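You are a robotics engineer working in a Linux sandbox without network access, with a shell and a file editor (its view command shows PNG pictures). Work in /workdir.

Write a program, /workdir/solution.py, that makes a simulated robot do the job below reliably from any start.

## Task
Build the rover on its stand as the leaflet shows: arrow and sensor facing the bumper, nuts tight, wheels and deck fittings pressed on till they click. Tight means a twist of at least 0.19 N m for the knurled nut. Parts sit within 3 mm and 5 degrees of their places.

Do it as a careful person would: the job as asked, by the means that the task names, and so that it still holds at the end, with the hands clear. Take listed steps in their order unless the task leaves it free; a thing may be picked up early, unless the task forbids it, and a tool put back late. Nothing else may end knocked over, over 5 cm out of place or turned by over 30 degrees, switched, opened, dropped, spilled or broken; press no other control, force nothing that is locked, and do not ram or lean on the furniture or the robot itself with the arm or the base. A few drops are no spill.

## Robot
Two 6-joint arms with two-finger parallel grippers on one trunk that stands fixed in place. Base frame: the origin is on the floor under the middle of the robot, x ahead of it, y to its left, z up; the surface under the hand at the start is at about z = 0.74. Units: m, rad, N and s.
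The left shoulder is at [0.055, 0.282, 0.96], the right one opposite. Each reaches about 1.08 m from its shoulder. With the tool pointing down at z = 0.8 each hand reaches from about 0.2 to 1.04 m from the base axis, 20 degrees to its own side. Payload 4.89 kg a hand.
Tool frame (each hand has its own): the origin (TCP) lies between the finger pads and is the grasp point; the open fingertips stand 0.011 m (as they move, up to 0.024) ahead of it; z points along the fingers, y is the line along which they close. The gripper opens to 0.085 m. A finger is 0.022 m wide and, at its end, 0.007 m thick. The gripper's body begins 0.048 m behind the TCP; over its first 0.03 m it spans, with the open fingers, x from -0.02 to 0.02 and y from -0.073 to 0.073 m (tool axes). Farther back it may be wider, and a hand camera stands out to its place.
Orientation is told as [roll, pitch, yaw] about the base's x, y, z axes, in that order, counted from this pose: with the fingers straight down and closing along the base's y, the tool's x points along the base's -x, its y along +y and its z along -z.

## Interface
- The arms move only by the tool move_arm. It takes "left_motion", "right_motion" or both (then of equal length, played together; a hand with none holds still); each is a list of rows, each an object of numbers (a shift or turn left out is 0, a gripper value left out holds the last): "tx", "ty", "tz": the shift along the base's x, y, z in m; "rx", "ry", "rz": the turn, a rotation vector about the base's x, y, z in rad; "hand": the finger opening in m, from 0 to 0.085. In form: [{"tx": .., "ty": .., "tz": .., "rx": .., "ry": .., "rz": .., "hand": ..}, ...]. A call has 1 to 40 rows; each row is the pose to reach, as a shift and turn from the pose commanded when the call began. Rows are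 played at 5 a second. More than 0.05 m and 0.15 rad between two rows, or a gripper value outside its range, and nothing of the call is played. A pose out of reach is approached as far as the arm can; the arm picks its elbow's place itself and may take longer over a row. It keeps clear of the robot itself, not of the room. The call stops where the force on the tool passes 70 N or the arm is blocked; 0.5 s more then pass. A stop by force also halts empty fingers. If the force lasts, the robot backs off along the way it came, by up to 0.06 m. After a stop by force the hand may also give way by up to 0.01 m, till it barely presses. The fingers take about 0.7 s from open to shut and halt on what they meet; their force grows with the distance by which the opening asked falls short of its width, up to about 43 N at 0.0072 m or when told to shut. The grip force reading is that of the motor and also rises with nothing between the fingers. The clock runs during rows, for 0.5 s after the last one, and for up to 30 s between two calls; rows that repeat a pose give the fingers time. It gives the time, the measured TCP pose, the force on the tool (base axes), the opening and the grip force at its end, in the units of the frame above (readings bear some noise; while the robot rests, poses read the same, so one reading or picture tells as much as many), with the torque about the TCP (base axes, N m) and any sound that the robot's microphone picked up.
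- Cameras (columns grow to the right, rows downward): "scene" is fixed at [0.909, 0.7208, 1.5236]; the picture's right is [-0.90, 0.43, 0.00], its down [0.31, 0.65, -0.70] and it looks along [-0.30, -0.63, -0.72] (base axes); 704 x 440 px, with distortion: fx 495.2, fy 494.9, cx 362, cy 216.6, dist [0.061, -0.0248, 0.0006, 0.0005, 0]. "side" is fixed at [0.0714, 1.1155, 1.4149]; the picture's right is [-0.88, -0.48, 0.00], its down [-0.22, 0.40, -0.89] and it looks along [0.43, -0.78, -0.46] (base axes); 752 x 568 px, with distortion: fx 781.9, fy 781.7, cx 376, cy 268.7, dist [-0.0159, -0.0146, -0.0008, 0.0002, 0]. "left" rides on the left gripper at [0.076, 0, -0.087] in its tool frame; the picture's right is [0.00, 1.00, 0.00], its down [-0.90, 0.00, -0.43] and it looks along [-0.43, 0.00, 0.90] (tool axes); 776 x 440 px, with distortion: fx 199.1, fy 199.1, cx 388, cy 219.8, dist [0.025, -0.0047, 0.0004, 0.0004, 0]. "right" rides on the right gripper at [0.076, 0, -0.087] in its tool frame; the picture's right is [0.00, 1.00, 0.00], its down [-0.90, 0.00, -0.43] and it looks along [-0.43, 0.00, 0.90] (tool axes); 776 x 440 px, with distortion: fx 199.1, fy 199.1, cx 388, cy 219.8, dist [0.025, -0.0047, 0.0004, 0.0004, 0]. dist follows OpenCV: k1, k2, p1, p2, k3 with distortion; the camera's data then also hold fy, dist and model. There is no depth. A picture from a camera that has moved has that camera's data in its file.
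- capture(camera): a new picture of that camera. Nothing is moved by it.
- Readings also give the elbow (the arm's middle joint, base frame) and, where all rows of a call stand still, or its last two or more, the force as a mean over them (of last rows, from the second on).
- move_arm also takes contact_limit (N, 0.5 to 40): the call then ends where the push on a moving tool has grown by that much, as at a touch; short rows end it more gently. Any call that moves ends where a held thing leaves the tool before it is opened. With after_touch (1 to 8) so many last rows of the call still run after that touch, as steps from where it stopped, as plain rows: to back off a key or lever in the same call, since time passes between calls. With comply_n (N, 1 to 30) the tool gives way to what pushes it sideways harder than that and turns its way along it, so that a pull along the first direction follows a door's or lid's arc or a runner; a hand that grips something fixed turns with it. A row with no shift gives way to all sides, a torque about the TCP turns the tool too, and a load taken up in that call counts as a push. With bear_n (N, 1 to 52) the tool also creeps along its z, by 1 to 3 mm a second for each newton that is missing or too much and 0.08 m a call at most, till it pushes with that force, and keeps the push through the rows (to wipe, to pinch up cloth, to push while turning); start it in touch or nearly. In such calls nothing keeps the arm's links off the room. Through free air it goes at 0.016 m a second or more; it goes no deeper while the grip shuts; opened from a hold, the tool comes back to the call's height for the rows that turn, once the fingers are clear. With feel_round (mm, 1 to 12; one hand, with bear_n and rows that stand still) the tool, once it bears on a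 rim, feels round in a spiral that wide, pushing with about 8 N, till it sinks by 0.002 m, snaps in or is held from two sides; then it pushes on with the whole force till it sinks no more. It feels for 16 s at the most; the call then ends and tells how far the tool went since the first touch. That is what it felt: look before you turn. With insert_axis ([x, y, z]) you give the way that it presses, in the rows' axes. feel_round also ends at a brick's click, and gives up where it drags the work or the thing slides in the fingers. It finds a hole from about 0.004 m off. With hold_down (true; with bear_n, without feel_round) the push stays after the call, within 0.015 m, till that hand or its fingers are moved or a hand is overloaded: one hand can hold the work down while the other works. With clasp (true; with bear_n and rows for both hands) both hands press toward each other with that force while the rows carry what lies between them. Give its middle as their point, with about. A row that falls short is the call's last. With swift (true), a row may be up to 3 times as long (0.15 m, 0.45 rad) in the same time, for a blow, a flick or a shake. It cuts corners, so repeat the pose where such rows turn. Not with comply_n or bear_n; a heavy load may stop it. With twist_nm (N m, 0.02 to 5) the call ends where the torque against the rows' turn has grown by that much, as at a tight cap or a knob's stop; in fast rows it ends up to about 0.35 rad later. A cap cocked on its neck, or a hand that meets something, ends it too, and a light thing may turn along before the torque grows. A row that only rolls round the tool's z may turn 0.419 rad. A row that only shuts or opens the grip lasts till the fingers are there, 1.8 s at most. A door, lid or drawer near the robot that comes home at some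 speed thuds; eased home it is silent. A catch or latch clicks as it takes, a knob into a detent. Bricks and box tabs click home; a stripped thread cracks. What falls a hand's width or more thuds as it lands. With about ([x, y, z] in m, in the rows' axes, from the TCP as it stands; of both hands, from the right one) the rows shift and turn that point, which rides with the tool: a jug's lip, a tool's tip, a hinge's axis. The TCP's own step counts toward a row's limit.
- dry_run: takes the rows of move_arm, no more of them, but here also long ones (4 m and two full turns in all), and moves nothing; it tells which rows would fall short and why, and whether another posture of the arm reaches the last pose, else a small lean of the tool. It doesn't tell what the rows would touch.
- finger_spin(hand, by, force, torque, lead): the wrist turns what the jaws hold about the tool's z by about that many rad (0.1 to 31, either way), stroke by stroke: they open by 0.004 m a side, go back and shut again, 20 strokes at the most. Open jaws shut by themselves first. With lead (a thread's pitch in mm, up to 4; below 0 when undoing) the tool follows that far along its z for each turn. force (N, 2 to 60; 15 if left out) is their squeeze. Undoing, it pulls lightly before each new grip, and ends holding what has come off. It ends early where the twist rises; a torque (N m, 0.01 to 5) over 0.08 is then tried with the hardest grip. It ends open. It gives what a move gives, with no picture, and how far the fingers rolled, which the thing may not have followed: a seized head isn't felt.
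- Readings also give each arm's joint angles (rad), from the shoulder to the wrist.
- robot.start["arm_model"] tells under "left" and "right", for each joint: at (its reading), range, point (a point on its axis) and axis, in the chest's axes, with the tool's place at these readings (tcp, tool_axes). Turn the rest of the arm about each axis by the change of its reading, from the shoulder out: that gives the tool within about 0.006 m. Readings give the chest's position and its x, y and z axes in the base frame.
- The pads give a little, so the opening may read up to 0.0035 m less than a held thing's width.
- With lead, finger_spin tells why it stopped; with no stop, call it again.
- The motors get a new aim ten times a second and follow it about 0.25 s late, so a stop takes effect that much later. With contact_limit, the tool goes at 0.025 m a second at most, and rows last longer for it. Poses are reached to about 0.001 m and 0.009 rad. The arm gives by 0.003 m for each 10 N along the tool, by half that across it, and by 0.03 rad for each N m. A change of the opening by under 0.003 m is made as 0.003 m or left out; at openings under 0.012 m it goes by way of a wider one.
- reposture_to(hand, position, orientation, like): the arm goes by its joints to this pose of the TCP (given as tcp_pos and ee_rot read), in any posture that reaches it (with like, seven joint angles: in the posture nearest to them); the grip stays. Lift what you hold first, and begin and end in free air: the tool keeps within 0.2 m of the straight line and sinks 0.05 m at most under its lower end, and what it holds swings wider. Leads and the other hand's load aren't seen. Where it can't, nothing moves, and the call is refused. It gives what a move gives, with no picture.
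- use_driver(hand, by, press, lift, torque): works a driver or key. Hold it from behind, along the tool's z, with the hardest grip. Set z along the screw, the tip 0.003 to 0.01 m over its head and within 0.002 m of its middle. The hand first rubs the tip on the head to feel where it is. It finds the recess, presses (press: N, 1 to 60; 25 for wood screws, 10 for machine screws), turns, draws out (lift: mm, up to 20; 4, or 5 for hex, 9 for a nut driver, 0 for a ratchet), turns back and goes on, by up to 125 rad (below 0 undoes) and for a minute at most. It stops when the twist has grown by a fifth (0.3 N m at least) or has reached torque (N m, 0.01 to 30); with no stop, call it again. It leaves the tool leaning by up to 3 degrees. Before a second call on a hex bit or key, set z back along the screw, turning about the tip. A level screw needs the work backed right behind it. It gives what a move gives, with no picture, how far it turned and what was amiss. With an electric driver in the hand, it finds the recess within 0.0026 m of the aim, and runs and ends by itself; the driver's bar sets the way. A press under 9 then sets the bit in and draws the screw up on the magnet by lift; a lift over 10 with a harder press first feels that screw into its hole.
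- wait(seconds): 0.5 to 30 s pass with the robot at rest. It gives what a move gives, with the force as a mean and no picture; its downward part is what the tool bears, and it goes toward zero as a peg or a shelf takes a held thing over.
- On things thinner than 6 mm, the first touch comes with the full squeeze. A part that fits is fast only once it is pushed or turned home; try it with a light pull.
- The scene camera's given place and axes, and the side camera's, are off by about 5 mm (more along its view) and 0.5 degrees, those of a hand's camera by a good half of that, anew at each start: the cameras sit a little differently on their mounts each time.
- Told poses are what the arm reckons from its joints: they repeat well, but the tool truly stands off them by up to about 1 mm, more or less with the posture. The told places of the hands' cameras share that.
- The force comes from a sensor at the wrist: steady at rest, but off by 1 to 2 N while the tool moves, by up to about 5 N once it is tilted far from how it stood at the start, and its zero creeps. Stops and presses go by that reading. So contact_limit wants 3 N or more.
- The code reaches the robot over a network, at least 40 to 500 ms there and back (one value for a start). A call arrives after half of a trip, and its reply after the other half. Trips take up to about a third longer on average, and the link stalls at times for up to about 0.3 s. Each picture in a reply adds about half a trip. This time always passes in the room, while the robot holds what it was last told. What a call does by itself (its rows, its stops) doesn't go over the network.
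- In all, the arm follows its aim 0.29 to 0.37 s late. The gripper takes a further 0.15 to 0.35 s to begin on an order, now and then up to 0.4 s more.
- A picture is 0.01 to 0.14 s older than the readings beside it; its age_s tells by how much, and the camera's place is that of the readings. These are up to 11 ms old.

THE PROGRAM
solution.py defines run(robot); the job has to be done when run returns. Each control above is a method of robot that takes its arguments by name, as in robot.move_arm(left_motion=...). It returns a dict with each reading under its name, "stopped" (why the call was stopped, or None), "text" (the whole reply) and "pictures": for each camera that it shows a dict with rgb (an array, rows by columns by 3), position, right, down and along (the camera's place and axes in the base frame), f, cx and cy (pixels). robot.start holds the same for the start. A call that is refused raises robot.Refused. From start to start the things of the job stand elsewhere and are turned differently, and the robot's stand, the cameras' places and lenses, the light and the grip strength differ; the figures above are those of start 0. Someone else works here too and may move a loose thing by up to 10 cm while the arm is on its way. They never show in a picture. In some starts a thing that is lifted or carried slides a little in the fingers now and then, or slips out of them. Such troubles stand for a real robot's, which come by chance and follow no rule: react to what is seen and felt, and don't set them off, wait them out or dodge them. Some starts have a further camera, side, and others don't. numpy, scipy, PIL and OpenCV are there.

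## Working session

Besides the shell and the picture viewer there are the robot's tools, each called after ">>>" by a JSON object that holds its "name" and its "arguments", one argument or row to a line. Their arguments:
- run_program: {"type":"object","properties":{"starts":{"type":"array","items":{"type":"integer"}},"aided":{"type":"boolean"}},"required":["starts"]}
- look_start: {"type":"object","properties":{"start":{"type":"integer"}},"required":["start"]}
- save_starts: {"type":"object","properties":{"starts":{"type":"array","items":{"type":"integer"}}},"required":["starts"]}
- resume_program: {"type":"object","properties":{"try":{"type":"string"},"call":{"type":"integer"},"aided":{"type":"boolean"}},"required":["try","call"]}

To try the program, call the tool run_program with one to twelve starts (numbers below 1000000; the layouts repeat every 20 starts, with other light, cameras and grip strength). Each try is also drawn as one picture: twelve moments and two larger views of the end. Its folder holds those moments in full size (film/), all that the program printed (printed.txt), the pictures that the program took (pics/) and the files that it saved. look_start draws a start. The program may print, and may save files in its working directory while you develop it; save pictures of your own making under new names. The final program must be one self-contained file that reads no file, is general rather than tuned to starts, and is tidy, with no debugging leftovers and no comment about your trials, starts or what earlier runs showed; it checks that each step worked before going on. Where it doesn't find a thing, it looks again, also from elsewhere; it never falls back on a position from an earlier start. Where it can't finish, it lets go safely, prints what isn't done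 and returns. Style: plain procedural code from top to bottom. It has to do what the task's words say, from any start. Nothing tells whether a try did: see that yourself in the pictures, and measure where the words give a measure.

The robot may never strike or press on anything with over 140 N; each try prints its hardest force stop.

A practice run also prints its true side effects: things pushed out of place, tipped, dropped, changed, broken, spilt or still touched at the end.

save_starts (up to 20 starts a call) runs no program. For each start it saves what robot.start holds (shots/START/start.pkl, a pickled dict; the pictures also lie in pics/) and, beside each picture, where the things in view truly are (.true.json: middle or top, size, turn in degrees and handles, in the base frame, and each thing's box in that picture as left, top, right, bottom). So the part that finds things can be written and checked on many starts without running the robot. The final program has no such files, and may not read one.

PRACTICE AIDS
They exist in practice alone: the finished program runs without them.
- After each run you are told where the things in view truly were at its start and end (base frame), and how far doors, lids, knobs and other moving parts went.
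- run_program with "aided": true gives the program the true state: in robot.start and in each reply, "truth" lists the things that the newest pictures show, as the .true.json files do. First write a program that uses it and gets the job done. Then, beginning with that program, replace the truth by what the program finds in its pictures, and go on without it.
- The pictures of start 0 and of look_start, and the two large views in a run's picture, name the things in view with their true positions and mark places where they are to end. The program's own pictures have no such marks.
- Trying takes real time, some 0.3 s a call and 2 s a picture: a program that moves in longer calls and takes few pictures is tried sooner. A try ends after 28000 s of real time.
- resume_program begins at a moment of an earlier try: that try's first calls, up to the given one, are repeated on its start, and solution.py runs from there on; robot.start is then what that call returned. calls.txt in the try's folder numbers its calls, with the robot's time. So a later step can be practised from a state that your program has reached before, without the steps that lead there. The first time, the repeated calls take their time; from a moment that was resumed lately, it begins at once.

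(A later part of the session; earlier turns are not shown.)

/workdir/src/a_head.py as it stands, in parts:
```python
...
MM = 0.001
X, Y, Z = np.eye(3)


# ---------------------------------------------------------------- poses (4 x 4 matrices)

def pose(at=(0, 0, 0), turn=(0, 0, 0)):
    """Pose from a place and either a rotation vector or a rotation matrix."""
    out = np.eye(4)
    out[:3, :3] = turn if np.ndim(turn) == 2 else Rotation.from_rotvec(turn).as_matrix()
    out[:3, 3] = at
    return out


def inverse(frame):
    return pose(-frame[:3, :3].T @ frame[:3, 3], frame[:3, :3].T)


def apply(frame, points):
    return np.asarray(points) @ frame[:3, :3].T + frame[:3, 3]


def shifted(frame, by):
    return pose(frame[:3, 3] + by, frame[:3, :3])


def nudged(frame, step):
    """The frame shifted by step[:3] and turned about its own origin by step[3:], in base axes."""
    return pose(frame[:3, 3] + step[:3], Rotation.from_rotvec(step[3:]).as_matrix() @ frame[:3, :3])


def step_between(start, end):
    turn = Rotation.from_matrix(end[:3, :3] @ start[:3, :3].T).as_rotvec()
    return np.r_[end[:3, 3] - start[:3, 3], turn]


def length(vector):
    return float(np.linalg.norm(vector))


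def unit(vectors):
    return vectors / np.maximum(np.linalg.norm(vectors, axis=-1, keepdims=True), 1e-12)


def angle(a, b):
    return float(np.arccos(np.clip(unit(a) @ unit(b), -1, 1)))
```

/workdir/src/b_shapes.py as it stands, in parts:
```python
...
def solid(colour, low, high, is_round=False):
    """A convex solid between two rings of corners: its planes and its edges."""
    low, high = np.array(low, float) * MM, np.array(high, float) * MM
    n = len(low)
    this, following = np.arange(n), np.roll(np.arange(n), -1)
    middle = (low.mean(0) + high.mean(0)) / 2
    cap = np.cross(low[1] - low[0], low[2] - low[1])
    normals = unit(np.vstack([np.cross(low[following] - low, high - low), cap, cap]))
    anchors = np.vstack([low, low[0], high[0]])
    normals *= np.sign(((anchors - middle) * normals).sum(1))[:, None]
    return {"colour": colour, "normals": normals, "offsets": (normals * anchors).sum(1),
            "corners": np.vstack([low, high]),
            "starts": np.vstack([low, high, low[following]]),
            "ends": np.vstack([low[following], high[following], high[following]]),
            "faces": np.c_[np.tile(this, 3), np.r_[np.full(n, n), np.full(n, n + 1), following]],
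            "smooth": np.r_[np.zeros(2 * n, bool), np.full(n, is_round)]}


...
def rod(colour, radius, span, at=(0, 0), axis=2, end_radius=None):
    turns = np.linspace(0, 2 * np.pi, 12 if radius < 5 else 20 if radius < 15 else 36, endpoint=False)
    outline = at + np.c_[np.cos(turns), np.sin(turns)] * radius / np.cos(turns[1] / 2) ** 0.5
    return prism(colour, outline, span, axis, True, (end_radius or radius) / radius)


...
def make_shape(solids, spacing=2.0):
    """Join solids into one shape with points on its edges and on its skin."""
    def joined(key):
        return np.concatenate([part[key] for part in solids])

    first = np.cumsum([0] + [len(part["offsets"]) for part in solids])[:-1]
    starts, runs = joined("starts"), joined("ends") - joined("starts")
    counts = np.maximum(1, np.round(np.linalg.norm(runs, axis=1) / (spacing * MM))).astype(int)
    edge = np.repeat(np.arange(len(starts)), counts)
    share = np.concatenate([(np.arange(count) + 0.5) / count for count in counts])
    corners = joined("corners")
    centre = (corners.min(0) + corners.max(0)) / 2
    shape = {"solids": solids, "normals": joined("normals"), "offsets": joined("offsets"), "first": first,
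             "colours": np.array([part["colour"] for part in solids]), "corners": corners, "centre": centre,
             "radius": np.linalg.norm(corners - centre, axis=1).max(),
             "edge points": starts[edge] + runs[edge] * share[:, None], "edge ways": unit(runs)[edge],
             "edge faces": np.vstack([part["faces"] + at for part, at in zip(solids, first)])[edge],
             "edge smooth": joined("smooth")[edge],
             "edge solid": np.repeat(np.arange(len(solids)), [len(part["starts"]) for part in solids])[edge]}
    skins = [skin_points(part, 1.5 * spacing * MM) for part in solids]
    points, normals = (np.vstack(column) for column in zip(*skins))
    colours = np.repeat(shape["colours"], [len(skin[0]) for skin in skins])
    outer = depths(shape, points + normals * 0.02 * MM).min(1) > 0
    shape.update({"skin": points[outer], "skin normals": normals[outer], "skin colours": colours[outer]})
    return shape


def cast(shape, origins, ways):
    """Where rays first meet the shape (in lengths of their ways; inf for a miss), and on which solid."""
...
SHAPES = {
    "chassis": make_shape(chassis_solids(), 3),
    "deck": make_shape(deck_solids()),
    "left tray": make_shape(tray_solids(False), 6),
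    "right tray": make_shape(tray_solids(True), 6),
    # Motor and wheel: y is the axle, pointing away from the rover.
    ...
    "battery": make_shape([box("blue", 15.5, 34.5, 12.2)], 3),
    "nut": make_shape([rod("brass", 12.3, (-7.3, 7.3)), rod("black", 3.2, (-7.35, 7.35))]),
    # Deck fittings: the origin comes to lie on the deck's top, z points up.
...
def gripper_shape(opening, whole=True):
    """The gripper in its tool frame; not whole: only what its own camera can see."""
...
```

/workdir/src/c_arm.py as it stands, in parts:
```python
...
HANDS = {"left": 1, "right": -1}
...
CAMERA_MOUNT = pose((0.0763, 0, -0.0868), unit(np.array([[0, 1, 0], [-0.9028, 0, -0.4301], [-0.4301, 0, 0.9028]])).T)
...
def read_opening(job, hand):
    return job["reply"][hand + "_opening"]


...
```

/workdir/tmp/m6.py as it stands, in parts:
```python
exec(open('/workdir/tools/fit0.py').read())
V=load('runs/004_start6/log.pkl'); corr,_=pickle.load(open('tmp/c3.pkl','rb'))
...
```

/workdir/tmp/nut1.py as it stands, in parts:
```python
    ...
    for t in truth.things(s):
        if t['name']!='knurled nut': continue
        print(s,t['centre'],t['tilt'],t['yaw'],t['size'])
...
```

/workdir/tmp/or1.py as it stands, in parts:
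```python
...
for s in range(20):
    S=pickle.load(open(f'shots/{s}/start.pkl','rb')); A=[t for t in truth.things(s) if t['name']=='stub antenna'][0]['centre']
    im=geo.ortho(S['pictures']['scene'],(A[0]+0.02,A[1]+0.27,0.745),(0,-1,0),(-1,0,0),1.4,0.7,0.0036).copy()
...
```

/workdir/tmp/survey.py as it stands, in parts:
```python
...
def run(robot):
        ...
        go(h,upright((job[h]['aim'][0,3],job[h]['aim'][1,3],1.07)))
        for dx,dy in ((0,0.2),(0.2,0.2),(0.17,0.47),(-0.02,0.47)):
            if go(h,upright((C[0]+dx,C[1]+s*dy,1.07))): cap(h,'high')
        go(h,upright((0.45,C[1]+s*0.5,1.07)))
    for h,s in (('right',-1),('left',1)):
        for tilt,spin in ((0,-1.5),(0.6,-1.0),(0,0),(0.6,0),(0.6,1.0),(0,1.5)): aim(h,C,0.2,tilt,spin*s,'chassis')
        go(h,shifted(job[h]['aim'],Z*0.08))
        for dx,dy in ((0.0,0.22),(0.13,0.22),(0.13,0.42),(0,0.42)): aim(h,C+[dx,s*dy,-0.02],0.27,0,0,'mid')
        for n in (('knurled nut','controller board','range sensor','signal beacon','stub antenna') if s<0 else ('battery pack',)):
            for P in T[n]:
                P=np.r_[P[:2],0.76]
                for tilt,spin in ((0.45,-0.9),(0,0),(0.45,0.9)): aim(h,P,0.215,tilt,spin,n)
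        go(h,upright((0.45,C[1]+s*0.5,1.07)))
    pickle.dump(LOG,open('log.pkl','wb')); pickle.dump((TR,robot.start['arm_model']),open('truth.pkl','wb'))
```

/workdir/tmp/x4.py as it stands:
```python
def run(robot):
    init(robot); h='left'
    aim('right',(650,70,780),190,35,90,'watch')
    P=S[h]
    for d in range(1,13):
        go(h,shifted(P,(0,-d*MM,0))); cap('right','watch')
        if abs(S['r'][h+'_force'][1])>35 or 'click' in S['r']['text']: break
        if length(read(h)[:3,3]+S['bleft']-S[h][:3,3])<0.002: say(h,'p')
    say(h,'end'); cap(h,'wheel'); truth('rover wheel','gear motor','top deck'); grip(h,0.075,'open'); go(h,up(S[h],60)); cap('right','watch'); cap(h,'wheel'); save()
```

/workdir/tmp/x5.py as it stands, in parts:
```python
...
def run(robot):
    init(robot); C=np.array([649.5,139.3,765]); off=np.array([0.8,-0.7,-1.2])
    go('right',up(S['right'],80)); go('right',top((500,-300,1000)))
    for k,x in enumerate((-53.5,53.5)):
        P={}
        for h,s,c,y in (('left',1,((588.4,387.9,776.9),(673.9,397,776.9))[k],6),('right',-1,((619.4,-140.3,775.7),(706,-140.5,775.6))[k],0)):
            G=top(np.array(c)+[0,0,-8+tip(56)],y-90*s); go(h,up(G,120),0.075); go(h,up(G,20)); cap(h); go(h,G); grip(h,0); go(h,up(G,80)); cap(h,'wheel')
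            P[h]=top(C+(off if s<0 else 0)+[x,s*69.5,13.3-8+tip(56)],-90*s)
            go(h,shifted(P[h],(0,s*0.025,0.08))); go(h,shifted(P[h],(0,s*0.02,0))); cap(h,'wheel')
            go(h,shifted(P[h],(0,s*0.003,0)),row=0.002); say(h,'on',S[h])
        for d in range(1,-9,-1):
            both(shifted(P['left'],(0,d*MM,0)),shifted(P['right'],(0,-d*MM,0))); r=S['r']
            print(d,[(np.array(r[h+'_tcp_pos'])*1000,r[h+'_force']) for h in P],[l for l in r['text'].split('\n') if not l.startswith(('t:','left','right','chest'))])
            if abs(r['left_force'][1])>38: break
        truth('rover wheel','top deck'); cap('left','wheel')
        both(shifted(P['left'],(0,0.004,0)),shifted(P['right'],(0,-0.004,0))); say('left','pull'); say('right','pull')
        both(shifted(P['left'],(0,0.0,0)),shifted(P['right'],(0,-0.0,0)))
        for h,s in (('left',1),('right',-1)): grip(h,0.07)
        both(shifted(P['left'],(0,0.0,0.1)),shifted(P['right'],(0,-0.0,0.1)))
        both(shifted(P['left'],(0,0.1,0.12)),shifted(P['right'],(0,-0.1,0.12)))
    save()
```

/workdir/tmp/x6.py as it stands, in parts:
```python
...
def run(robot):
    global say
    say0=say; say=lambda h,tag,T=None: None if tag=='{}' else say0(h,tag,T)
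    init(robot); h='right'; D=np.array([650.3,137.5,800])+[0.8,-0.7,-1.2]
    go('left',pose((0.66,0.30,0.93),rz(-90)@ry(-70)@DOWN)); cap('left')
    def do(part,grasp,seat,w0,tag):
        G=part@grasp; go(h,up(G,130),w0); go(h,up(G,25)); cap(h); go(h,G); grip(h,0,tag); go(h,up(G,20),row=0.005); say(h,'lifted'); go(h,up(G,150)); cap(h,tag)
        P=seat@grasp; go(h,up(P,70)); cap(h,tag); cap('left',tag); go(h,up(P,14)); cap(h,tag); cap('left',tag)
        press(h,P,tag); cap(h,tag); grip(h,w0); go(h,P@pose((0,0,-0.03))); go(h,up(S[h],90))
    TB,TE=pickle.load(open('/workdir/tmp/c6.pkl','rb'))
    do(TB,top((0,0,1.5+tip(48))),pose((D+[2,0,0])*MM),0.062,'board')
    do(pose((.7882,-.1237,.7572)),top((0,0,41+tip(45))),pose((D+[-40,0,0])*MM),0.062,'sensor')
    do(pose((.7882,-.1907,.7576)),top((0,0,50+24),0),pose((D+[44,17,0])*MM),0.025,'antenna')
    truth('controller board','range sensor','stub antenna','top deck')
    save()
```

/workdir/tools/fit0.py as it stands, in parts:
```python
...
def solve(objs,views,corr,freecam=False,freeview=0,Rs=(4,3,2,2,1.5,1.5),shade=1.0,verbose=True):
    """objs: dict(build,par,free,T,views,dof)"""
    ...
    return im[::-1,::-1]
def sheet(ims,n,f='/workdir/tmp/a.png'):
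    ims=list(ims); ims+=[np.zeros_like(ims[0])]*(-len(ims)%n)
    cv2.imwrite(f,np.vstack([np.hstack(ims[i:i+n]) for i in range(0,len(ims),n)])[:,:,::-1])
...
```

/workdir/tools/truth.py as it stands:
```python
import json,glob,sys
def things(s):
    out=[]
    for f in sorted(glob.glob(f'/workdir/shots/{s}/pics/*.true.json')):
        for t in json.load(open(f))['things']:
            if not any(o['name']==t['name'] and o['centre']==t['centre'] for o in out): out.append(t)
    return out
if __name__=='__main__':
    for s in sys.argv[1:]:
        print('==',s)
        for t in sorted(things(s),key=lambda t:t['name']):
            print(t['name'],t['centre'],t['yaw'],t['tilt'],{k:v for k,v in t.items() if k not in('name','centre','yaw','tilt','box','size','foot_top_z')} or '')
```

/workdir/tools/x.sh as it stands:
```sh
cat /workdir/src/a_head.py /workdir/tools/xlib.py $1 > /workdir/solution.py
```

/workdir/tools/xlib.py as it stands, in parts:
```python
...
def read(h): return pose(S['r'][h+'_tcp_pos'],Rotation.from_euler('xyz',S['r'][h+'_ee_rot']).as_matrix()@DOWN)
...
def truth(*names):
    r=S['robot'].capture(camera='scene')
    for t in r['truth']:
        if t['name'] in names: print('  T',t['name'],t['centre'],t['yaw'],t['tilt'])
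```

```bash
cd /workdir; python3 - <<'E'
s=open('src/b_shapes.py').read()
s=s.replace('''    "nut": make_shape([rod("brass", 12.3, (-7.3, 7.3)), rod("black", 3.2, (-7.35, 7.35))]),''','''    "nut": make_shape([rod("brass", 12.3, (-1.7, 7.3)), rod("brass", 5.7, (-7.3, -1.7)),
                       rod("black", 3.0, (-7.35, 7.35))], 1.5),''')
open('src/b_shapes.py','w').write(s)
E
cat > src/e_fit.py <<'E'
# ---------------------------------------------------------------- fitting a shape to the edges in pictures

def nearest_hit(things, origin, ways):
    """Where rays from one point first meet any of the things, and the colour they meet there."""
    reach, colour = np.full(len(ways), np.inf), np.full(len(ways), FLOOR)
    directions = unit(ways)
    for thing in things:
        shape, local = thing["shape"], inverse(thing["pose"])
        out = apply(thing["pose"], shape["centre"]) - origin
        near = np.flatnonzero(out @ out - np.maximum(directions @ out, 0) ** 2 < shape["radius"] ** 2)
        if len(near):
            hit, solids = cast(shape, apply(local, origin), ways[near] @ local[:3, :3].T)
            first = hit < reach[near]
            reach[near[first]], colour[near[first]] = hit[first], shape["colours"][solids[first]]
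    return reach, colour


def visible_edges(job, thing, view, others):
    """The edge points of a thing that a view should show, with the colours on their two sides."""
    shape, camera = thing["shape"], camera_pose(job, view)
    eye = apply(inverse(thing["pose"]), camera[:3, 3])
    facing = (shape["normals"] @ eye > shape["offsets"])[shape["edge faces"]]
    chosen = np.flatnonzero(np.where(shape["edge smooth"], facing[:, 0] != facing[:, 1], facing.any(1)))
    chosen = chosen[in_picture(view, apply(inverse(camera) @ thing["pose"], shape["edge points"][chosen]))]
    rays = shape["edge points"][chosen] - eye
    aside = unit(np.cross(rays, shape["edge ways"][chosen])) * 0.25 * MM
    rays = np.vstack([rays + aside, rays - aside])
    reach, solids = cast(shape, eye, rays)
    other_reach, other_colour = nearest_hit(others + [own_gripper(job, view)], camera[:3, 3],
                                            rays @ thing["pose"][:3, :3].T)
    colours = np.where(reach < other_reach + 0.01, shape["colours"][solids], other_colour).reshape(2, -1)
    own = (np.isfinite(reach) & (solids == np.tile(shape["edge solid"][chosen], 2))).reshape(2, -1)
    clear = own.any(0) & (np.minimum(reach, other_reach).reshape(2, -1).min(0) > 0.975)
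    return {"chosen": chosen[clear], "colours": colours[:, clear], "own": own[:, clear]}


def edge_errors(job, thing, view, edges, reach):
    """Look across each edge for its image, up to reach pixels away.

    Returns the points, their errors in pixels, how these change as the points move, and their weights.
    """
    shape, to_camera = thing["shape"], inverse(camera_pose(job, view))
    points = apply(thing["pose"], shape["edge points"][edges["chosen"]])
    ways = shape["edge ways"][edges["chosen"]] @ thing["pose"][:3, :3].T
    pixels = project(view, apply(to_camera, points))
    slopes = np.stack([project(view, apply(to_camera, points + axis * 1e-5)) - pixels for axis in (X, Y, Z)], -1) / 1e-5
    along = np.einsum("nij,nj->ni", slopes, ways)
    stretch = np.linalg.norm(along, axis=1) * shape["spacing"]
    along = unit(along)
    across = np.c_[along[:, 1], -along[:, 0]]
    side = np.cross(points - inverse(to_camera)[:3, 3], ways)
    across *= np.sign(np.einsum("ni,nij,nj->n", across, slopes, side))[:, None]

    offsets = np.arange(-reach - 2, reach + 2.01, 0.25)
    line = pixels[:, None] + across[:, None] * offsets[:, None]
    profile = sum(colours_at(view, line + along[:, None] * shift) for shift in (-0.7, 0, 0.7)) / 3
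    contrast = np.linalg.norm(profile[:, 10:-4] - profile[:, 4:-10], axis=2)
    low, middle, high = contrast[:, :-2], contrast[:, 1:-1], contrast[:, 2:]
    likeness = colour_likeness(profile)
    rows = np.arange(len(points))
    first, second = (likeness[rows, :, colours] for colours in edges["colours"])
    after, before = np.s_[:, 16:], np.s_[:, :-16]
    differ = edges["colours"][0] != edges["colours"][1]
    agreement = np.where(differ[:, None], (first - second)[after] - (first - second)[before] - 2,
                         np.minimum(first[after], first[before]) + 2)
    agreement = 1 / (1 + np.exp(-np.clip(agreement, -20, 20)))
    strength = np.clip((middle - 6) / 20, 0, 1) * agreement * ((middle >= low) & (middle >= high))
    best = (strength * middle ** 0.5 * np.exp(-(offsets[8:-8] / reach) ** 2)).argmax(1)
    low, middle, high = low[rows, best], middle[rows, best], high[rows, best]
    errors = offsets[8:-8][best] + 0.25 * np.clip((low - high) / (2 * (low - 2 * middle + high) - 1e-9), -1, 1)
    worth = np.minimum(stretch / 2, 1) * np.where(differ, 1, 0.5)
    return {"points": points, "errors": errors, "slopes": np.einsum("ni,nij->nj", across, slopes),
            "weights": worth * strength[rows, best] / (1 + (2.5 * errors / reach) ** 2) ** 2,
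            "expected": worth * differ, "found": strength[rows, best] * np.exp(-errors ** 2 / 2)}


def pose_slopes(terms, about):
    return np.c_[terms["slopes"], np.cross(terms["points"] - about, terms["slopes"])]


def fit_edges(job, thing, views, others, leeway, axes=np.eye(3), reaches=(3, 2, 1.5)):
    """Move a thing onto its edges in the views; leeway: how far it may be off, along and about the axes.

    Returns the new pose and the share of the outline that was found.
    """
    start, thing = thing["pose"], dict(thing)
    scale = np.kron(np.eye(2), axes.T) / np.array(leeway)[:, None]
    prior, found, expected = scale.T @ scale, 0, 0
    for reach in reaches:
        seen = [(view, visible_edges(job, thing, view, others)) for view in views]
        for _ in range(2):
            matrix, vector, found, expected = prior.copy(), prior @ step_between(thing["pose"], start), 0, 0
            for view, edges in seen:
                if len(edges["chosen"]):
                    terms = edge_errors(job, thing, view, edges, reach)
                    slopes = pose_slopes(terms, thing["pose"][:3, 3])
                    matrix += slopes.T @ (slopes * terms["weights"][:, None])
                    vector += slopes.T @ (terms["errors"] * terms["weights"])
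                    found += terms["found"] @ terms["expected"]
                    expected += terms["expected"].sum()
            thing["pose"] = nudged(thing["pose"], np.linalg.solve(matrix, vector))
    return thing["pose"], found / (expected + 3)


def fit_camera(job, hand, things, views):
    """Find how a hand's camera really sits, from views of things at rest out of many directions."""
    arm = job[hand]
    for reach in (6, 6, 5, 4, 3, 3, 2, 2, 1.5, 1.5):
        matrix = np.diag(np.tile([1e4, 1e4, 1e4, 100, 100, 100], len(things) + 1).astype(float))
        vector = np.zeros(len(matrix))
        for number, thing in enumerate(things):
            columns = np.r_[0:6, 6 * number + 6:6 * number + 12]
            for view in views:
                edges = visible_edges(job, thing, view, [other for other in things if other is not thing])
                if len(edges["chosen"]):
                    terms, camera = edge_errors(job, thing, view, edges, reach), camera_pose(job, view)
                    slopes = np.c_[-pose_slopes(terms, camera[:3, 3]) @ np.kron(np.eye(2), camera[:3, :3]),
                                   pose_slopes(terms, thing["pose"][:3, 3])]
                    matrix[np.ix_(columns, columns)] += slopes.T @ (slopes * terms["weights"][:, None])
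                    vector[columns] += slopes.T @ (terms["errors"] * terms["weights"])
        steps = np.linalg.solve(matrix, vector).reshape(-1, 6)
        arm["mount"] = arm["mount"] @ pose(steps[0, :3], steps[0, 3:])
        for thing, step in zip(things, steps[1:]):
            thing["pose"] = nudged(thing["pose"], step)


E
cat > src/d_pictures.py <<'E'
# ---------------------------------------------------------------- pictures

def colour_features(rgb):
    """Redness, yellowness and brightness of colours."""
    red, green, blue = np.moveaxis(np.log(rgb + 16.0), -1, 0)
    return np.stack([red - green, green - blue, (red + green + blue) / 3], -1)


def likeness_table():
    """For each of 64 x 64 x 64 colours, how well it goes with each material (log odds; 0 at the best)."""
    features = colour_features(np.stack(np.mgrid[2:256:4, 2:256:4, 2:256:4], -1).reshape(-1, 3))
    density = np.full((len(features), len(COLOURS)), 0.004)
    for column, clouds in enumerate(COLOURS.values()):
        for share, *cloud in clouds:
            mean, spread = np.reshape(cloud, (2, 3))
            density[:, column] += share * np.exp(-0.5 * (((features - mean) / spread) ** 2).sum(1)) / np.prod(2.5 * spread)
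    return np.log(density / density.max(1, keepdims=True)).astype(np.float32).reshape(64, 64, 64, -1)


LIKENESS = likeness_table()


def colour_likeness(rgb):
    cell = np.clip(rgb / 4, 0, 63).astype(int)
    return LIKENESS[cell[..., 0], cell[..., 1], cell[..., 2]]


def colours_at(view, pixels):
    """The picture's colours at a grid of pixels, with the camera's colour cast taken out."""
    return cv2.remap(view["image"], np.float32(pixels), None, cv2.INTER_CUBIC) * view["balance"]


def project(view, points):
    """Pixels of points that are given in the camera's axes."""
    lens = view["lens"]
    k1, k2, p1, p2 = lens.get("dist", (0, 0, 0, 0))[:4]
    depth = np.maximum(points[..., 2], 1e-3)
    x, y = points[..., 0] / depth, points[..., 1] / depth
    square = np.minimum(x * x + y * y, 6)
    bulge = 1 + square * (k1 + k2 * square)
    return np.stack([lens["cx"] + lens["f"] * (x * bulge + 2 * p1 * x * y + p2 * (square + 2 * x * x)),
                     lens["cy"] + lens.get("fy", lens["f"]) * (y * bulge + 2 * p2 * x * y + p1 * (square + 2 * y * y))], -1)


def in_picture(view, points):
    pixels = project(view, points)
    return (points[..., 2] > 0.03) & (pixels > 6).all(-1) & (pixels < np.array(view["image"].shape[1::-1]) - 7).all(-1)


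def camera_pose(job, view):
    arm = job[view["hand"]]
    return shifted(view["told"] @ arm["mount"], arm["shift"])


def tool_pose(job, view):
    return shifted(view["told"] @ inverse(CAMERA_MOUNT), job[view["hand"]]["shift"])


def own_gripper(job, view):
    return {"shape": gripper_shape(view["opening"], whole=False), "pose": tool_pose(job, view)}


def make_view(job, hand, picture):
    axes = Rotation.from_matrix(np.array([picture["right"], picture["down"], picture["along"]]).T).as_matrix()
    return {"hand": hand, "told": pose(picture["position"], axes), "opening": read_opening(job, hand),
            "lens": picture, "balance": job[hand]["balance"],
            "image": cv2.GaussianBlur(np.float32(picture["rgb"]), (0, 0), 0.6)}


def balance_colours(job, hand, views):
    """Set a camera's colour balance by the bench, which fills most of the space in front of the robot."""
    bench = np.stack(np.mgrid[0.4:0.85:0.01, -0.35:0.45:0.01, TABLE:TABLE + 1], -1).reshape(-1, 3)
    colours = []
    for view in views:
        points = apply(inverse(camera_pose(job, view)), bench)
        columns, rows = project(view, points[in_picture(view, points) & (points[:, 1] < 0)]).astype(int).T
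        colours.append(view["image"][rows, columns])
    red, green, blue = np.vstack(colours).T + 1
    wood = (red > green) & (green > blue) & (red < 2.5 * blue) & (green > np.median(green))
    job[hand]["balance"][:] = WOOD / np.median([red[wood], green[wood], blue[wood]], axis=1)


E
python3 - <<'E'
s=open('/workdir/src/b_shapes.py').read()
s=s.replace('''return {"colour": colour, "normals"''','''return {"colour": list(COLOURS).index(colour), "normals"''')
s=s.replace('''"radius": np.linalg.norm(corners - centre, axis=1).max(),''','''"radius": np.linalg.norm(corners - centre, axis=1).max(), "spacing": spacing * MM,''')
s=s.replace('"card"','"floor"')
open('/workdir/src/b_shapes.py','w').write(s)
s=open('/workdir/src/a_head.py').read()
s=s.replace('''X, Y, Z = np.eye(3)
''','''X, Y, Z = np.eye(3)
TABLE = 0.74
WOOD = np.array([185, 152, 108])

# The materials as clouds of colours: share, mean and spread of redness, yellowness and brightness.
COLOURS = {
    "floor": [(0.7, 0.18, 0.31, 5.0, 0.05, 0.08, 0.25), (0.3, 0.2, 0.33, 4.4, 0.07, 0.1, 0.4)],
    "black": [(1, 0.03, 0.04, 3.6, 0.07, 0.08, 0.4)],
    "white": [(0.7, 0.02, 0.04, 5.35, 0.04, 0.07, 0.15), (0.3, 0.1, 0.16, 4.8, 0.06, 0.1, 0.3)],
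    "steel": [(1, 0.07, 0.1, 4.8, 0.07, 0.12, 0.5)],
    "red": [(1, 1.0, 0.05, 4.1, 0.3, 0.1, 0.4)],
    "yellow": [(1, 0.14, 0.95, 4.8, 0.08, 0.25, 0.4)],
    "brass": [(1, 0.3, 0.85, 4.4, 0.12, 0.25, 0.45)],
    "orange": [(1, 0.65, 0.8, 4.6, 0.15, 0.3, 0.4)],
    "green": [(1, -0.6, 0.4, 4.1, 0.25, 0.15, 0.4)],
    "teal": [(1, -0.85, 0.05, 4.3, 0.3, 0.1, 0.4)],
    "blue": [(1, -0.45, -0.55, 4.3, 0.25, 0.2, 0.45)],
}
FLOOR = 0
''')
open('/workdir/src/a_head.py','w').write(s)
E
cat > src/f_find.py <<'E'
# ---------------------------------------------------------------- finding things

def make_thing(kind, at):
    return {"kind": kind, "shape": SHAPES[kind], "pose": at}


def centre_of(thing):
    return apply(thing["pose"], thing["shape"]["centre"])


def views_of(job, views, point, count):
    """The views that show a point best: near ones, from differing directions."""
    options = []
    for view in views:
        camera = camera_pose(job, view)
        out = point - camera[:3, 3]
        if in_picture(view, out @ camera[:3, :3]):
            if nearest_hit([own_gripper(job, view)], camera[:3, 3], out[None])[0][0] > 0.95:
                options.append((view, out))
    chosen = []
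    while options and len(chosen) < count:
        merits = [min([angle(out, other) + 0.1 for _, other in chosen] + [0.6]) / length(out) ** 2 for _, out in options]
        chosen.append(options.pop(int(np.argmax(merits))))
    return [view for view, _ in chosen]


def make_patch(job, view, centre, radius, others):
    """A small upright picture round a point: what each material gains over what is known to lie there."""
    camera = camera_pose(job, view)
    out = centre - camera[:3, 3]
    right = unit(np.cross(camera[:3, 1], out))
    frame = pose(camera[:3, 3], np.c_[right, np.cross(unit(out), right), unit(out)])
    half = min(radius / length(out), 1.2)
    size = int(np.clip(2.4 * half * view["lens"]["f"], 24, 72))
    steps = ((np.arange(size) + 0.5) / size * 2 - 1) * half
    rays = np.stack([*np.meshgrid(steps, steps), np.ones((size, size))], -1) @ frame[:3, :3].T
    likeness = colour_likeness(colours_at(view, project(view, rays @ camera[:3, :3]))).reshape(size * size, -1)
    depth, known = nearest_hit(others + [own_gripper(job, view)], camera[:3, 3], rays.reshape(-1, 3))
    expected = np.maximum(likeness[np.arange(len(known)), known], likeness[:, FLOOR])
    depth[~in_picture(view, rays.reshape(-1, 3) @ camera[:3, :3])] = 0
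    return {"from base": inverse(frame), "scale": size / half / 2, "size": size, "depth": depth,
            "gain": np.clip(likeness - np.maximum(expected, -4)[:, None], -3, 3) / 3}


def colour_match(shape, poses, patches):
    """For each pose, how well the colours in the patches bear it out: 1 at the best, below 0 for not at all."""
    stride = len(shape["skin"]) // 400 + 1
    skin, normals, colours = (shape[key][::stride] for key in ("skin", "skin normals", "skin colours"))
    total = np.zeros(len(poses))
    for patch in patches:
        seen = np.float32(patch["from base"] @ poses)
        points = seen[:, :3, :3] @ np.float32(skin.T) + seen[:, :3, 3:]
        facing = np.float32(unit(-np.einsum("nij,ni->nj", seen[:, :3, :3], seen[:, :3, 3]))) @ np.float32(normals.T)
        cell = points[:, :2] * (patch["scale"] / points[:, 2:]) + patch["size"] / 2
        cell = np.clip(cell, 0, patch["size"] - 1).astype(np.int32)
        cell = cell[:, 1] * patch["size"] + cell[:, 0]
        shown = (facing > 0) & (points[:, 2] < patch["depth"][cell] + 4 * MM)
        total += (patch["gain"][cell, colours] * facing * shown).sum(1)
    sunk = np.maximum(TABLE - 3 * MM - (poses[:, 2, :3] @ skin.T).min(1) - poses[:, 2, 3], 0)
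    return total * 4 / len(skin) / max(len(patches), 1) - sunk / 0.03


def rest_poses(kind, centre):
    """Ways that a thing may lie with its middle at this point."""
    poses = []
    for up in KINDS[kind]["ups"]:
        level = Rotation.from_rotvec(unit(np.cross(up, Z) + 1e-9 * X) * angle(up, Z))
        for yaw in np.arange(0, 2 * np.pi, np.pi / 12):
            turn = (Rotation.from_rotvec(Z * yaw) * level).as_matrix()
            poses.append(pose(centre - turn @ SHAPES[kind]["centre"], turn))
    return np.array(poses)


def climb(job, shape, poses, patches, spread, turn_spread):
    """Improve the poses by random trials, dropping the poorer ones. Returns the last few, the best first."""
    random, scores = job["random"], colour_match(shape, poses, patches)
    for count, tries, scale in ((40, 12, 1), (24, 16, 1), (14, 24, 0.7), (9, 30, 0.5), (6, 40, 0.4), (4, 50, 0.3),
                                (4, 50, 0.2), (4, 50, 0.15), (4, 50, 0.1)):
        poses = poses[np.argsort(-scores)[:count]]
        trials = np.repeat(poses, tries, 0)
        steps = random.normal(size=(len(trials), 6)) * np.r_[spread, turn_spread] * scale
        steps[::tries] = 0
        centres = trials[:, :3, :3] @ shape["centre"] + trials[:, :3, 3] + steps[:, :3]
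        trials[:, :3, :3] = Rotation.from_rotvec(steps[:, 3:]).as_matrix() @ trials[:, :3, :3]
        trials[:, :3, 3] = centres - trials[:, :3, :3] @ shape["centre"]
        scores = colour_match(shape, trials, patches).reshape(-1, tries)
        poses, scores = trials[np.arange(len(poses)) * tries + scores.argmax(1)], scores.max(1)
    return poses[np.argsort(-scores)]


E
cat > tools/lib.py <<'E'
"""offline: load the program's sources and logs"""
import sys,pickle,glob,time; sys.path.insert(0,'/workdir/tools')
for _f in sorted(glob.glob('/workdir/src/[a-z]_*.py')): exec(compile(open(_f).read(),_f,'exec'))
import truth
np.set_printoptions(suppress=True,linewidth=200,precision=2)
NAMES={'battery pack':'battery','controller board':'board','gear motor':'motor','knurled nut':'nut','range sensor':'sensor','rover wheel':'wheel','signal beacon':'beacon','stub antenna':'antenna','top deck':'deck'}
def blank_job():
    job={'random':np.random.default_rng(0),'clicks':0}
    for h in HANDS: job[h]={'mount':np.eye(4),'shift':np.zeros(3),'balance':np.ones(3,np.float32),'offset':np.zeros(3)}
    return job
def load(f):
    job=blank_job(); V=[]
    for tag,h,r,p in pickle.load(open(f,'rb')):
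        job['reply']=r; v=make_view(job,h,p); v['tag']=tag; V.append(v)
    for h in HANDS: balance_colours(job,h,[v for v in V if v['hand']==h][:5])
    return job,V
def overlay(job,thing,v,others=(),size=300,dots=True):
    C=camera_pose(job,v); sh=thing['shape']; U=project(v,apply(inverse(C)@thing['pose'],sh['corners']))
    c=(U.min(0)+U.max(0))/2; s=size/(np.ptp(U,axis=0).max()+16)
    M=np.array([[s,0,size/2-s*c[0]],[0,s,size/2-s*c[1]]]); im=cv2.warpAffine(v['lens']['rgb'],M,(size,size),flags=cv2.INTER_CUBIC)
    im=(255*(im/255.)**0.8).astype(np.uint8)
    e=visible_edges(job,thing,v,list(others))
    if len(e['chosen']) and dots:
        t=edge_errors(job,thing,v,e,1.5); u=project(v,apply(inverse(C),t['points']))
        for p,f,x in zip((u-c)*s+size/2,t['found'],t['expected']): cv2.circle(im,(int(p[0]*8),int(p[1]*8)),9,(0,255,0) if f>0.4 else (255,0,255) if x>0 else (0,200,255),-1,cv2.LINE_AA,3)
    return np.ascontiguousarray(im[::-1,::-1])
def sheet(ims,n,f='/workdir/tmp/a.png'):
    ims=list(ims); ims+=[np.zeros_like(ims[0])]*(-len(ims)%n)
    cv2.imwrite(f,np.vstack([np.hstack(ims[i:i+n]) for i in range(0,len(ims),n)])[:,:,::-1])
def label(im,t): cv2.putText(im,t,(3,13),0,0.45,(255,255,0),1,cv2.LINE_AA); return im
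def show(T): return f"{T[:3,3]*1000} {Rotation.from_matrix(T[:3,:3]).as_euler('xyz',degrees=True)}"
E
cat > tmp/boot.py <<'E'
exec(open('/workdir/tools/lib.py').read())
ALL=[X,-X,Y,-Y,Z,-Z]
KINDS={'chassis':{'ups':[Z]},'deck':{'ups':[Z]},'motor':{'ups':[Z]},'wheel':{'ups':[Z]},'battery':{'ups':[Z]},'sensor':{'ups':ALL},'board':{'ups':[Z]},'beacon':{'ups':[X]},'antenna':{'ups':[Z]},'nut':{'ups':[Z,X,X+Z]}}
ims=[]
for s in map(int,sys.argv[1:]):
    f=glob.glob(f'runs/0[01][14]_start{s}/log.pkl')[-1]; job,V=load(f); print(s,job['left']['balance'],job['right']['balance'])
    TR=[(NAMES[t['name']],np.array(t['centre']),t) for t in truth.things(s)]
    A=[c for k,c,t in TR if k=='antenna'][0]; TR.append(('chassis',np.array([A[0]-0.143,A[1]+0.33,0.775]),{}))
    TR.sort(key=lambda a:list(KINDS).index(a[0])); things=[]
    for k,c,t in TR:
        t0=time.time(); W=views_of(job,V,c,5); sh=SHAPES[k]; P=[make_patch(job,v,c,sh['radius']+0.02,things) for v in W]
        ts=0.25 if k not in('chassis','deck') else 0.03
        ps=climb(job,sh,rest_poses(k,c),P,[0.004]*3,[ts,ts,max(ts,0.1)]); t1=time.time(); R=[]
        if k=='chassis':
            th=make_thing(k,ps[0])
            for h in HANDS: fit_camera(job,h,[th],[v for v in V if v['hand']==h and v in views_of(job,[u for u in V if u['hand']==h],c,6)] if 0 else views_of(job,[u for u in V if u['hand']==h],c,7)); print(h,step_between(np.eye(4),job[h]['mount'])*1000,show(th['pose']))
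            ps=[th['pose']]
        for p in ps[:3]:
            T,sup=fit_edges(job,make_thing(k,p),W,things,[0.005]*3+[0.3]*3); R.append((sup+colour_match(sh,T[None],P)[0],sup,T))
        sc,sup,T=max(R,key=lambda r:r[0]); th=make_thing(k,T)
        print(f'{k:8s} sup {sup:.2f} col {sc-sup:.2f}',(centre_of(th)-c)*1000,'tilt',round(np.degrees(angle(T[:3,2] if k not in('motor','wheel') else T[:3,1],Z))),t.get('tilt'),f'{t1-t0:.1f} {time.time()-t1:.1f}s')
        if k not in('motor','wheel') or not any(o['kind']==k for o in things): ims.append(label(overlay(job,th,W[0],things,256),f'{s} {k} {sup:.2f}'))
        things.append(th)
    ims.append(ims[-1]*0)
    pickle.dump(({h:job[h] for h in HANDS},[(t['kind'],t['pose']) for t in things]),open(f'tmp/boot{s}.pkl','wb'))
sheet(ims,6)
E
python3 tmp/boot.py 14 12
```

```text
14 [1.03 0.99 1.02] [1.04 1.02 1.  ]
left [ 0.26  0.49  0.76 -6.67 -2.27  2.68] [652.05 140.08 765.1 ] [-0.27  0.26 -0.55]
right [-1.85 -1.04 -2.93 -5.39  4.75 -1.55] [649.57 139.87 765.21] [-0.02  0.12  0.17]
chassis  sup 0.71 col 0.84 [-0.45 -0.12 -0.04] tilt 0 None 0.3 5.0s
deck     sup 0.77 col 1.25 [-2.02 -0.82 -0.11] tilt 1 0 0.2 0.6s
motor    sup 0.55 col 0.64 [-0.52 -0.34  0.35] tilt 90 90 0.2 0.4s
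motor    sup 0.62 col 0.72 [-0.99 -1.39  0.33] tilt 90 90 0.2 0.3s
motor    sup 0.62 col 0.37 [-0.33 -0.33  0.27] tilt 89 90 0.1 0.3s
motor    sup 0.63 col 0.55 [-0.16 -0.   -0.01] tilt 90 90 0.2 0.3s
wheel    sup 0.74 col 0.68 [-1.78 -0.58 -0.04] tilt 90 90 0.2 0.2s
wheel    sup 0.64 col 0.59 [-2.17 -0.01 -0.56] tilt 91 90 0.2 0.3s
wheel    sup 0.67 col 0.47 [-0.55 -0.5  -0.51] tilt 91 90 0.2 0.2s
wheel    sup 0.67 col 0.50 [-0.36 -0.6  -0.08] tilt 91 90 0.2 0.2s
battery  sup 0.74 col 0.94 [-1.83 -0.65 -0.38] tilt 1 0 0.1 0.2s
sensor   sup 0.83 col 0.87 [ 0.34 -0.56 -0.81] tilt 95 95 0.1 0.3s
board    sup 0.62 col 0.58 [-0.97  0.44  0.55] tilt 1 0 0.1 0.4s
beacon   sup 0.77 col 0.87 [-0.13 -0.67 -0.5 ] tilt 92 92 0.2 0.2s
antenna  sup 0.87 col 0.08 [ 0.18  0.15 -0.34] tilt 0 0 0.1 0.2s
nut      sup 0.66 col 0.94 [ 0.62 -0.6  -0.68] tilt 48 50 0.1 0.2s
nut      sup 0.37 col 0.82 [ 0.9  -2.91 -4.07] tilt 32 90 0.1 0.2s
12 [1.   1.05 1.17] [0.95 1.   1.06]
left [ 0.43  1.81  1.95 11.86 -0.08 -4.66] [651.46  38.87 764.07] [0.06 0.68 0.16]
right [  5.32   0.25  -5.37  -3.86 -10.28   3.44] [649.91  38.9  764.61] [-0.46  0.11 -0.69]
chassis  sup 0.55 col 0.76 [-0.21 -0.93 -0.55] tilt 0 None 0.2 5.5s
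deck     sup 0.76 col 1.30 [-0.84  0.67 -0.16] tilt 1 0 0.2 0.5s
motor    sup 0.51 col 0.56 [ 0.57 -0.13 -0.42] tilt 89 90 0.1 0.2s
motor    sup 0.68 col 0.69 [-0.07  0.85 -1.1 ] tilt 90 90 0.2 0.3s
motor    sup 0.50 col 0.41 [ 0.37  0.18 -0.1 ] tilt 88 90 0.1 0.2s
motor    sup 0.54 col 0.47 [-0.09 -0.47 -0.4 ] tilt 87 90 0.1 0.2s
wheel    sup 0.56 col 0.52 [0.41 1.65 0.88] tilt 91 90 0.2 0.2s
wheel    sup 0.71 col 0.56 [-0.49  1.81  0.94] tilt 91 90 0.2 0.2s
wheel    sup 0.52 col 0.29 [ 0.55 -0.66 -1.5 ] tilt 92 90 0.1 0.2s
wheel    sup 0.58 col 0.31 [-0.15 -0.96 -2.  ] tilt 91 90 0.2 0.2s
battery  sup 0.61 col 0.80 [-0.68  0.41  0.41] tilt 4 0 0.1 0.1s
sensor   sup 0.58 col 0.76 [-0.31 -1.   -1.42] tilt 104 103 0.1 0.3s
board    sup 0.48 col 0.52 [-0.02 -1.25 -1.32] tilt 2 0 0.1 0.3s
beacon   sup 0.61 col 0.67 [-1.17 -0.96 -0.52] tilt 83 92 0.1 0.2s
antenna  sup 0.59 col -0.06 [-0.02 -1.57 -2.78] tilt 2 0 0.1 0.2s
nut      sup 0.32 col 0.95 [ 4.48 -3.29 -3.53] tilt 67 90 0.1 0.2s
nut      sup 0.40 col 0.95 [-0.48 -0.5  -0.37] tilt 2 0 0.1 0.1s
```

View /workdir/tmp/a.png

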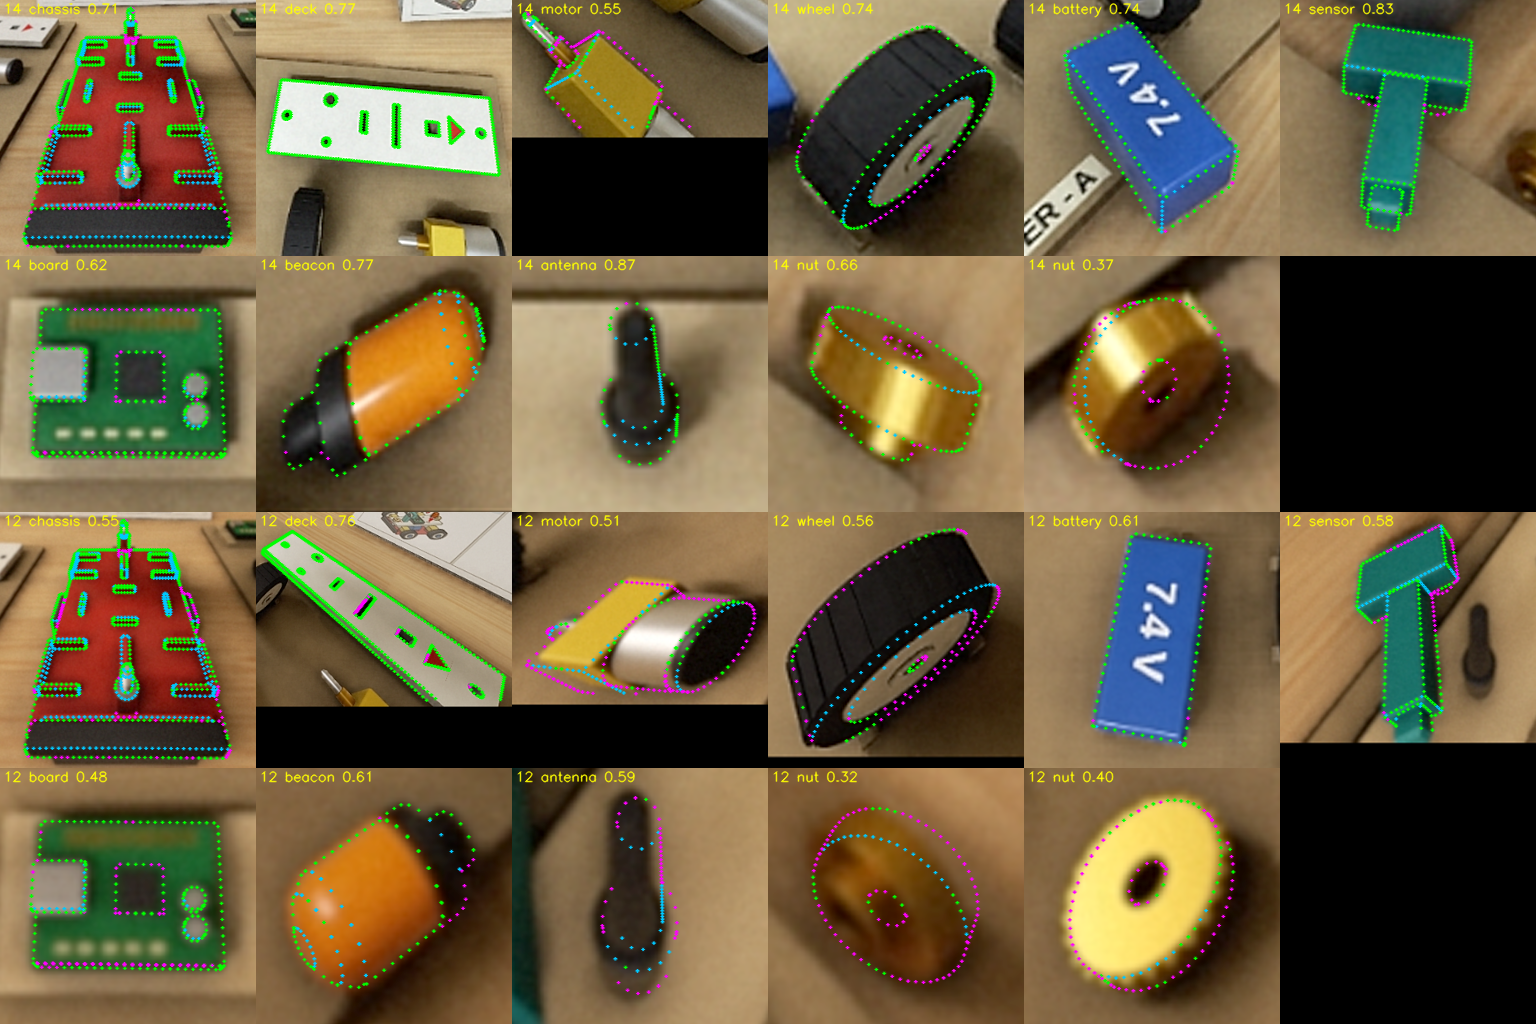

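```bash
cd /workdir; python3 - <<'E'
import sys; sys.path.insert(0,'tools'); import truth
for s in range(20):
    T=truth.things(s); A=[t for t in T if t['name']=='stub antenna'][0]['centre']
    print(s,' '.join(f"{t['name'].split()[-1][:3]}({round((t['centre'][0]-A[0])*1000)},{round((t['centre'][1]-A[1])*1000)},{round(t['centre'][2]*1000)-740}|{t['tilt']})" for t in sorted(T,key=lambda t:t['name']) if t['name'] in('knurled nut','range sensor','signal beacon','controller board','battery pack')))
E
cat src/a_head.py src/b_shapes.py src/c_arm.py tmp/survey.py > solution.py
```

```text
0 pac(-222,723,20|11) boa(0,155,24|0) nut(-51,5,16|0) nut(-157,5,16|0) sen(-102,-71,18|83) bea(-27,270,9|92)
1 pac(-39,687,21|0) boa(0,155,24|0) nut(-214,-40,16|0) nut(-220,214,9|15) sen(-88,1,18|83) bea(-230,-109,9|92)
2 pac(-196,672,21|0) boa(13,216,17|22) nut(-215,-10,16|0) nut(-185,-82,16|0) sen(63,72,13|80) bea(-45,-31,18|92)
3 pac(-182,718,21|0) boa(0,155,24|0) nut(-136,-86,16|0) nut(-66,-10,16|0) sen(-124,-10,18|83) bea(-207,-63,18|92)
4 pac(-197,667,21|0) boa(-105,-21,22|0) nut(-212,-4,16|0) nut(-105,-93,16|0) sen(38,-23,20|107) bea(56,-74,13|64)
5 pac(-113,688,21|0) boa(-93,-77,22|0) nut(-198,-39,16|0) nut(50,-92,11|50) sen(63,7,12|80) bea(-243,39,9|92)
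6 pac(-216,680,21|0) boa(-32,191,23|5) nut(-90,-3,16|0) nut(-167,-104,11|54) sen(-2,67,47|0) bea(73,-96,9|92)
7 pac(-178,651,21|0) boa(0,155,24|0) nut(-188,-104,9|15) nut(-66,-3,16|0) sen(-236,89,13|79) bea(-175,9,18|92)
8 pac(-214,719,21|0) boa(-24,193,24|7) nut(50,-85,11|52) nut(-40,-104,11|53) sen(36,32,21|108) bea(-98,12,18|92)
9 pac(-32,679,21|0) boa(-16,215,18|18) nut(-219,-104,9|16) nut(-14,-92,16|0) sen(-2,67,47|0) bea(-41,-18,18|92)
10 pac(-151,661,21|0) boa(-6,155,24|0) nut(49,97,9|14) nut(-39,-80,16|0) sen(-5,67,47|0) bea(-105,4,18|92)
11 pac(-109,702,21|0) boa(0,155,24|0) nut(-157,-15,16|0) nut(-52,-72,16|0) sen(-232,-84,10|82) bea(75,32,9|92)
12 pac(-143,662,21|0) boa(0,155,24|0) nut(57,-78,12|90) nut(-111,-21,16|0) sen(33,6,22|103) bea(-134,-88,18|92)
13 pac(-187,676,21|0) boa(58,-15,17|21) nut(-175,-82,16|0) nut(-104,0,16|0) sen(-217,-13,18|89) bea(23,-111,9|92)
14 pac(-221,636,21|0) boa(0,155,24|0) nut(-209,-104,10|50) nut(-131,-107,12|90) sen(-84,-90,15|95) bea(-145,2,18|92)
15 pac(-173,704,21|0) boa(23,221,16|20) nut(-138,-15,16|0) nut(-215,-27,16|0) sen(-236,173,15|72) bea(85,-11,9|92)
16 pac(-45,675,21|0) boa(0,155,24|0) nut(-125,-17,16|0) nut(-47,-4,16|0) sen(-231,181,15|72) bea(-46,149,18|92)
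17 pac(-117,644,21|0) boa(-4,219,18|29) nut(-217,-4,16|0) nut(-116,-54,16|0) sen(35,-80,18|86) bea(34,98,18|92)
18 pac(-104,664,21|0) boa(0,155,24|0) nut(-197,-6,16|0) nut(-99,-3,16|0) sen(-35,-15,23|94) bea(-217,-82,18|90)
19 pac(-107,693,21|0) boa(17,213,17|21) nut(-226,180,9|16) nut(-214,-73,16|0) sen(-2,67,47|0) bea(-65,10,18|92)
```

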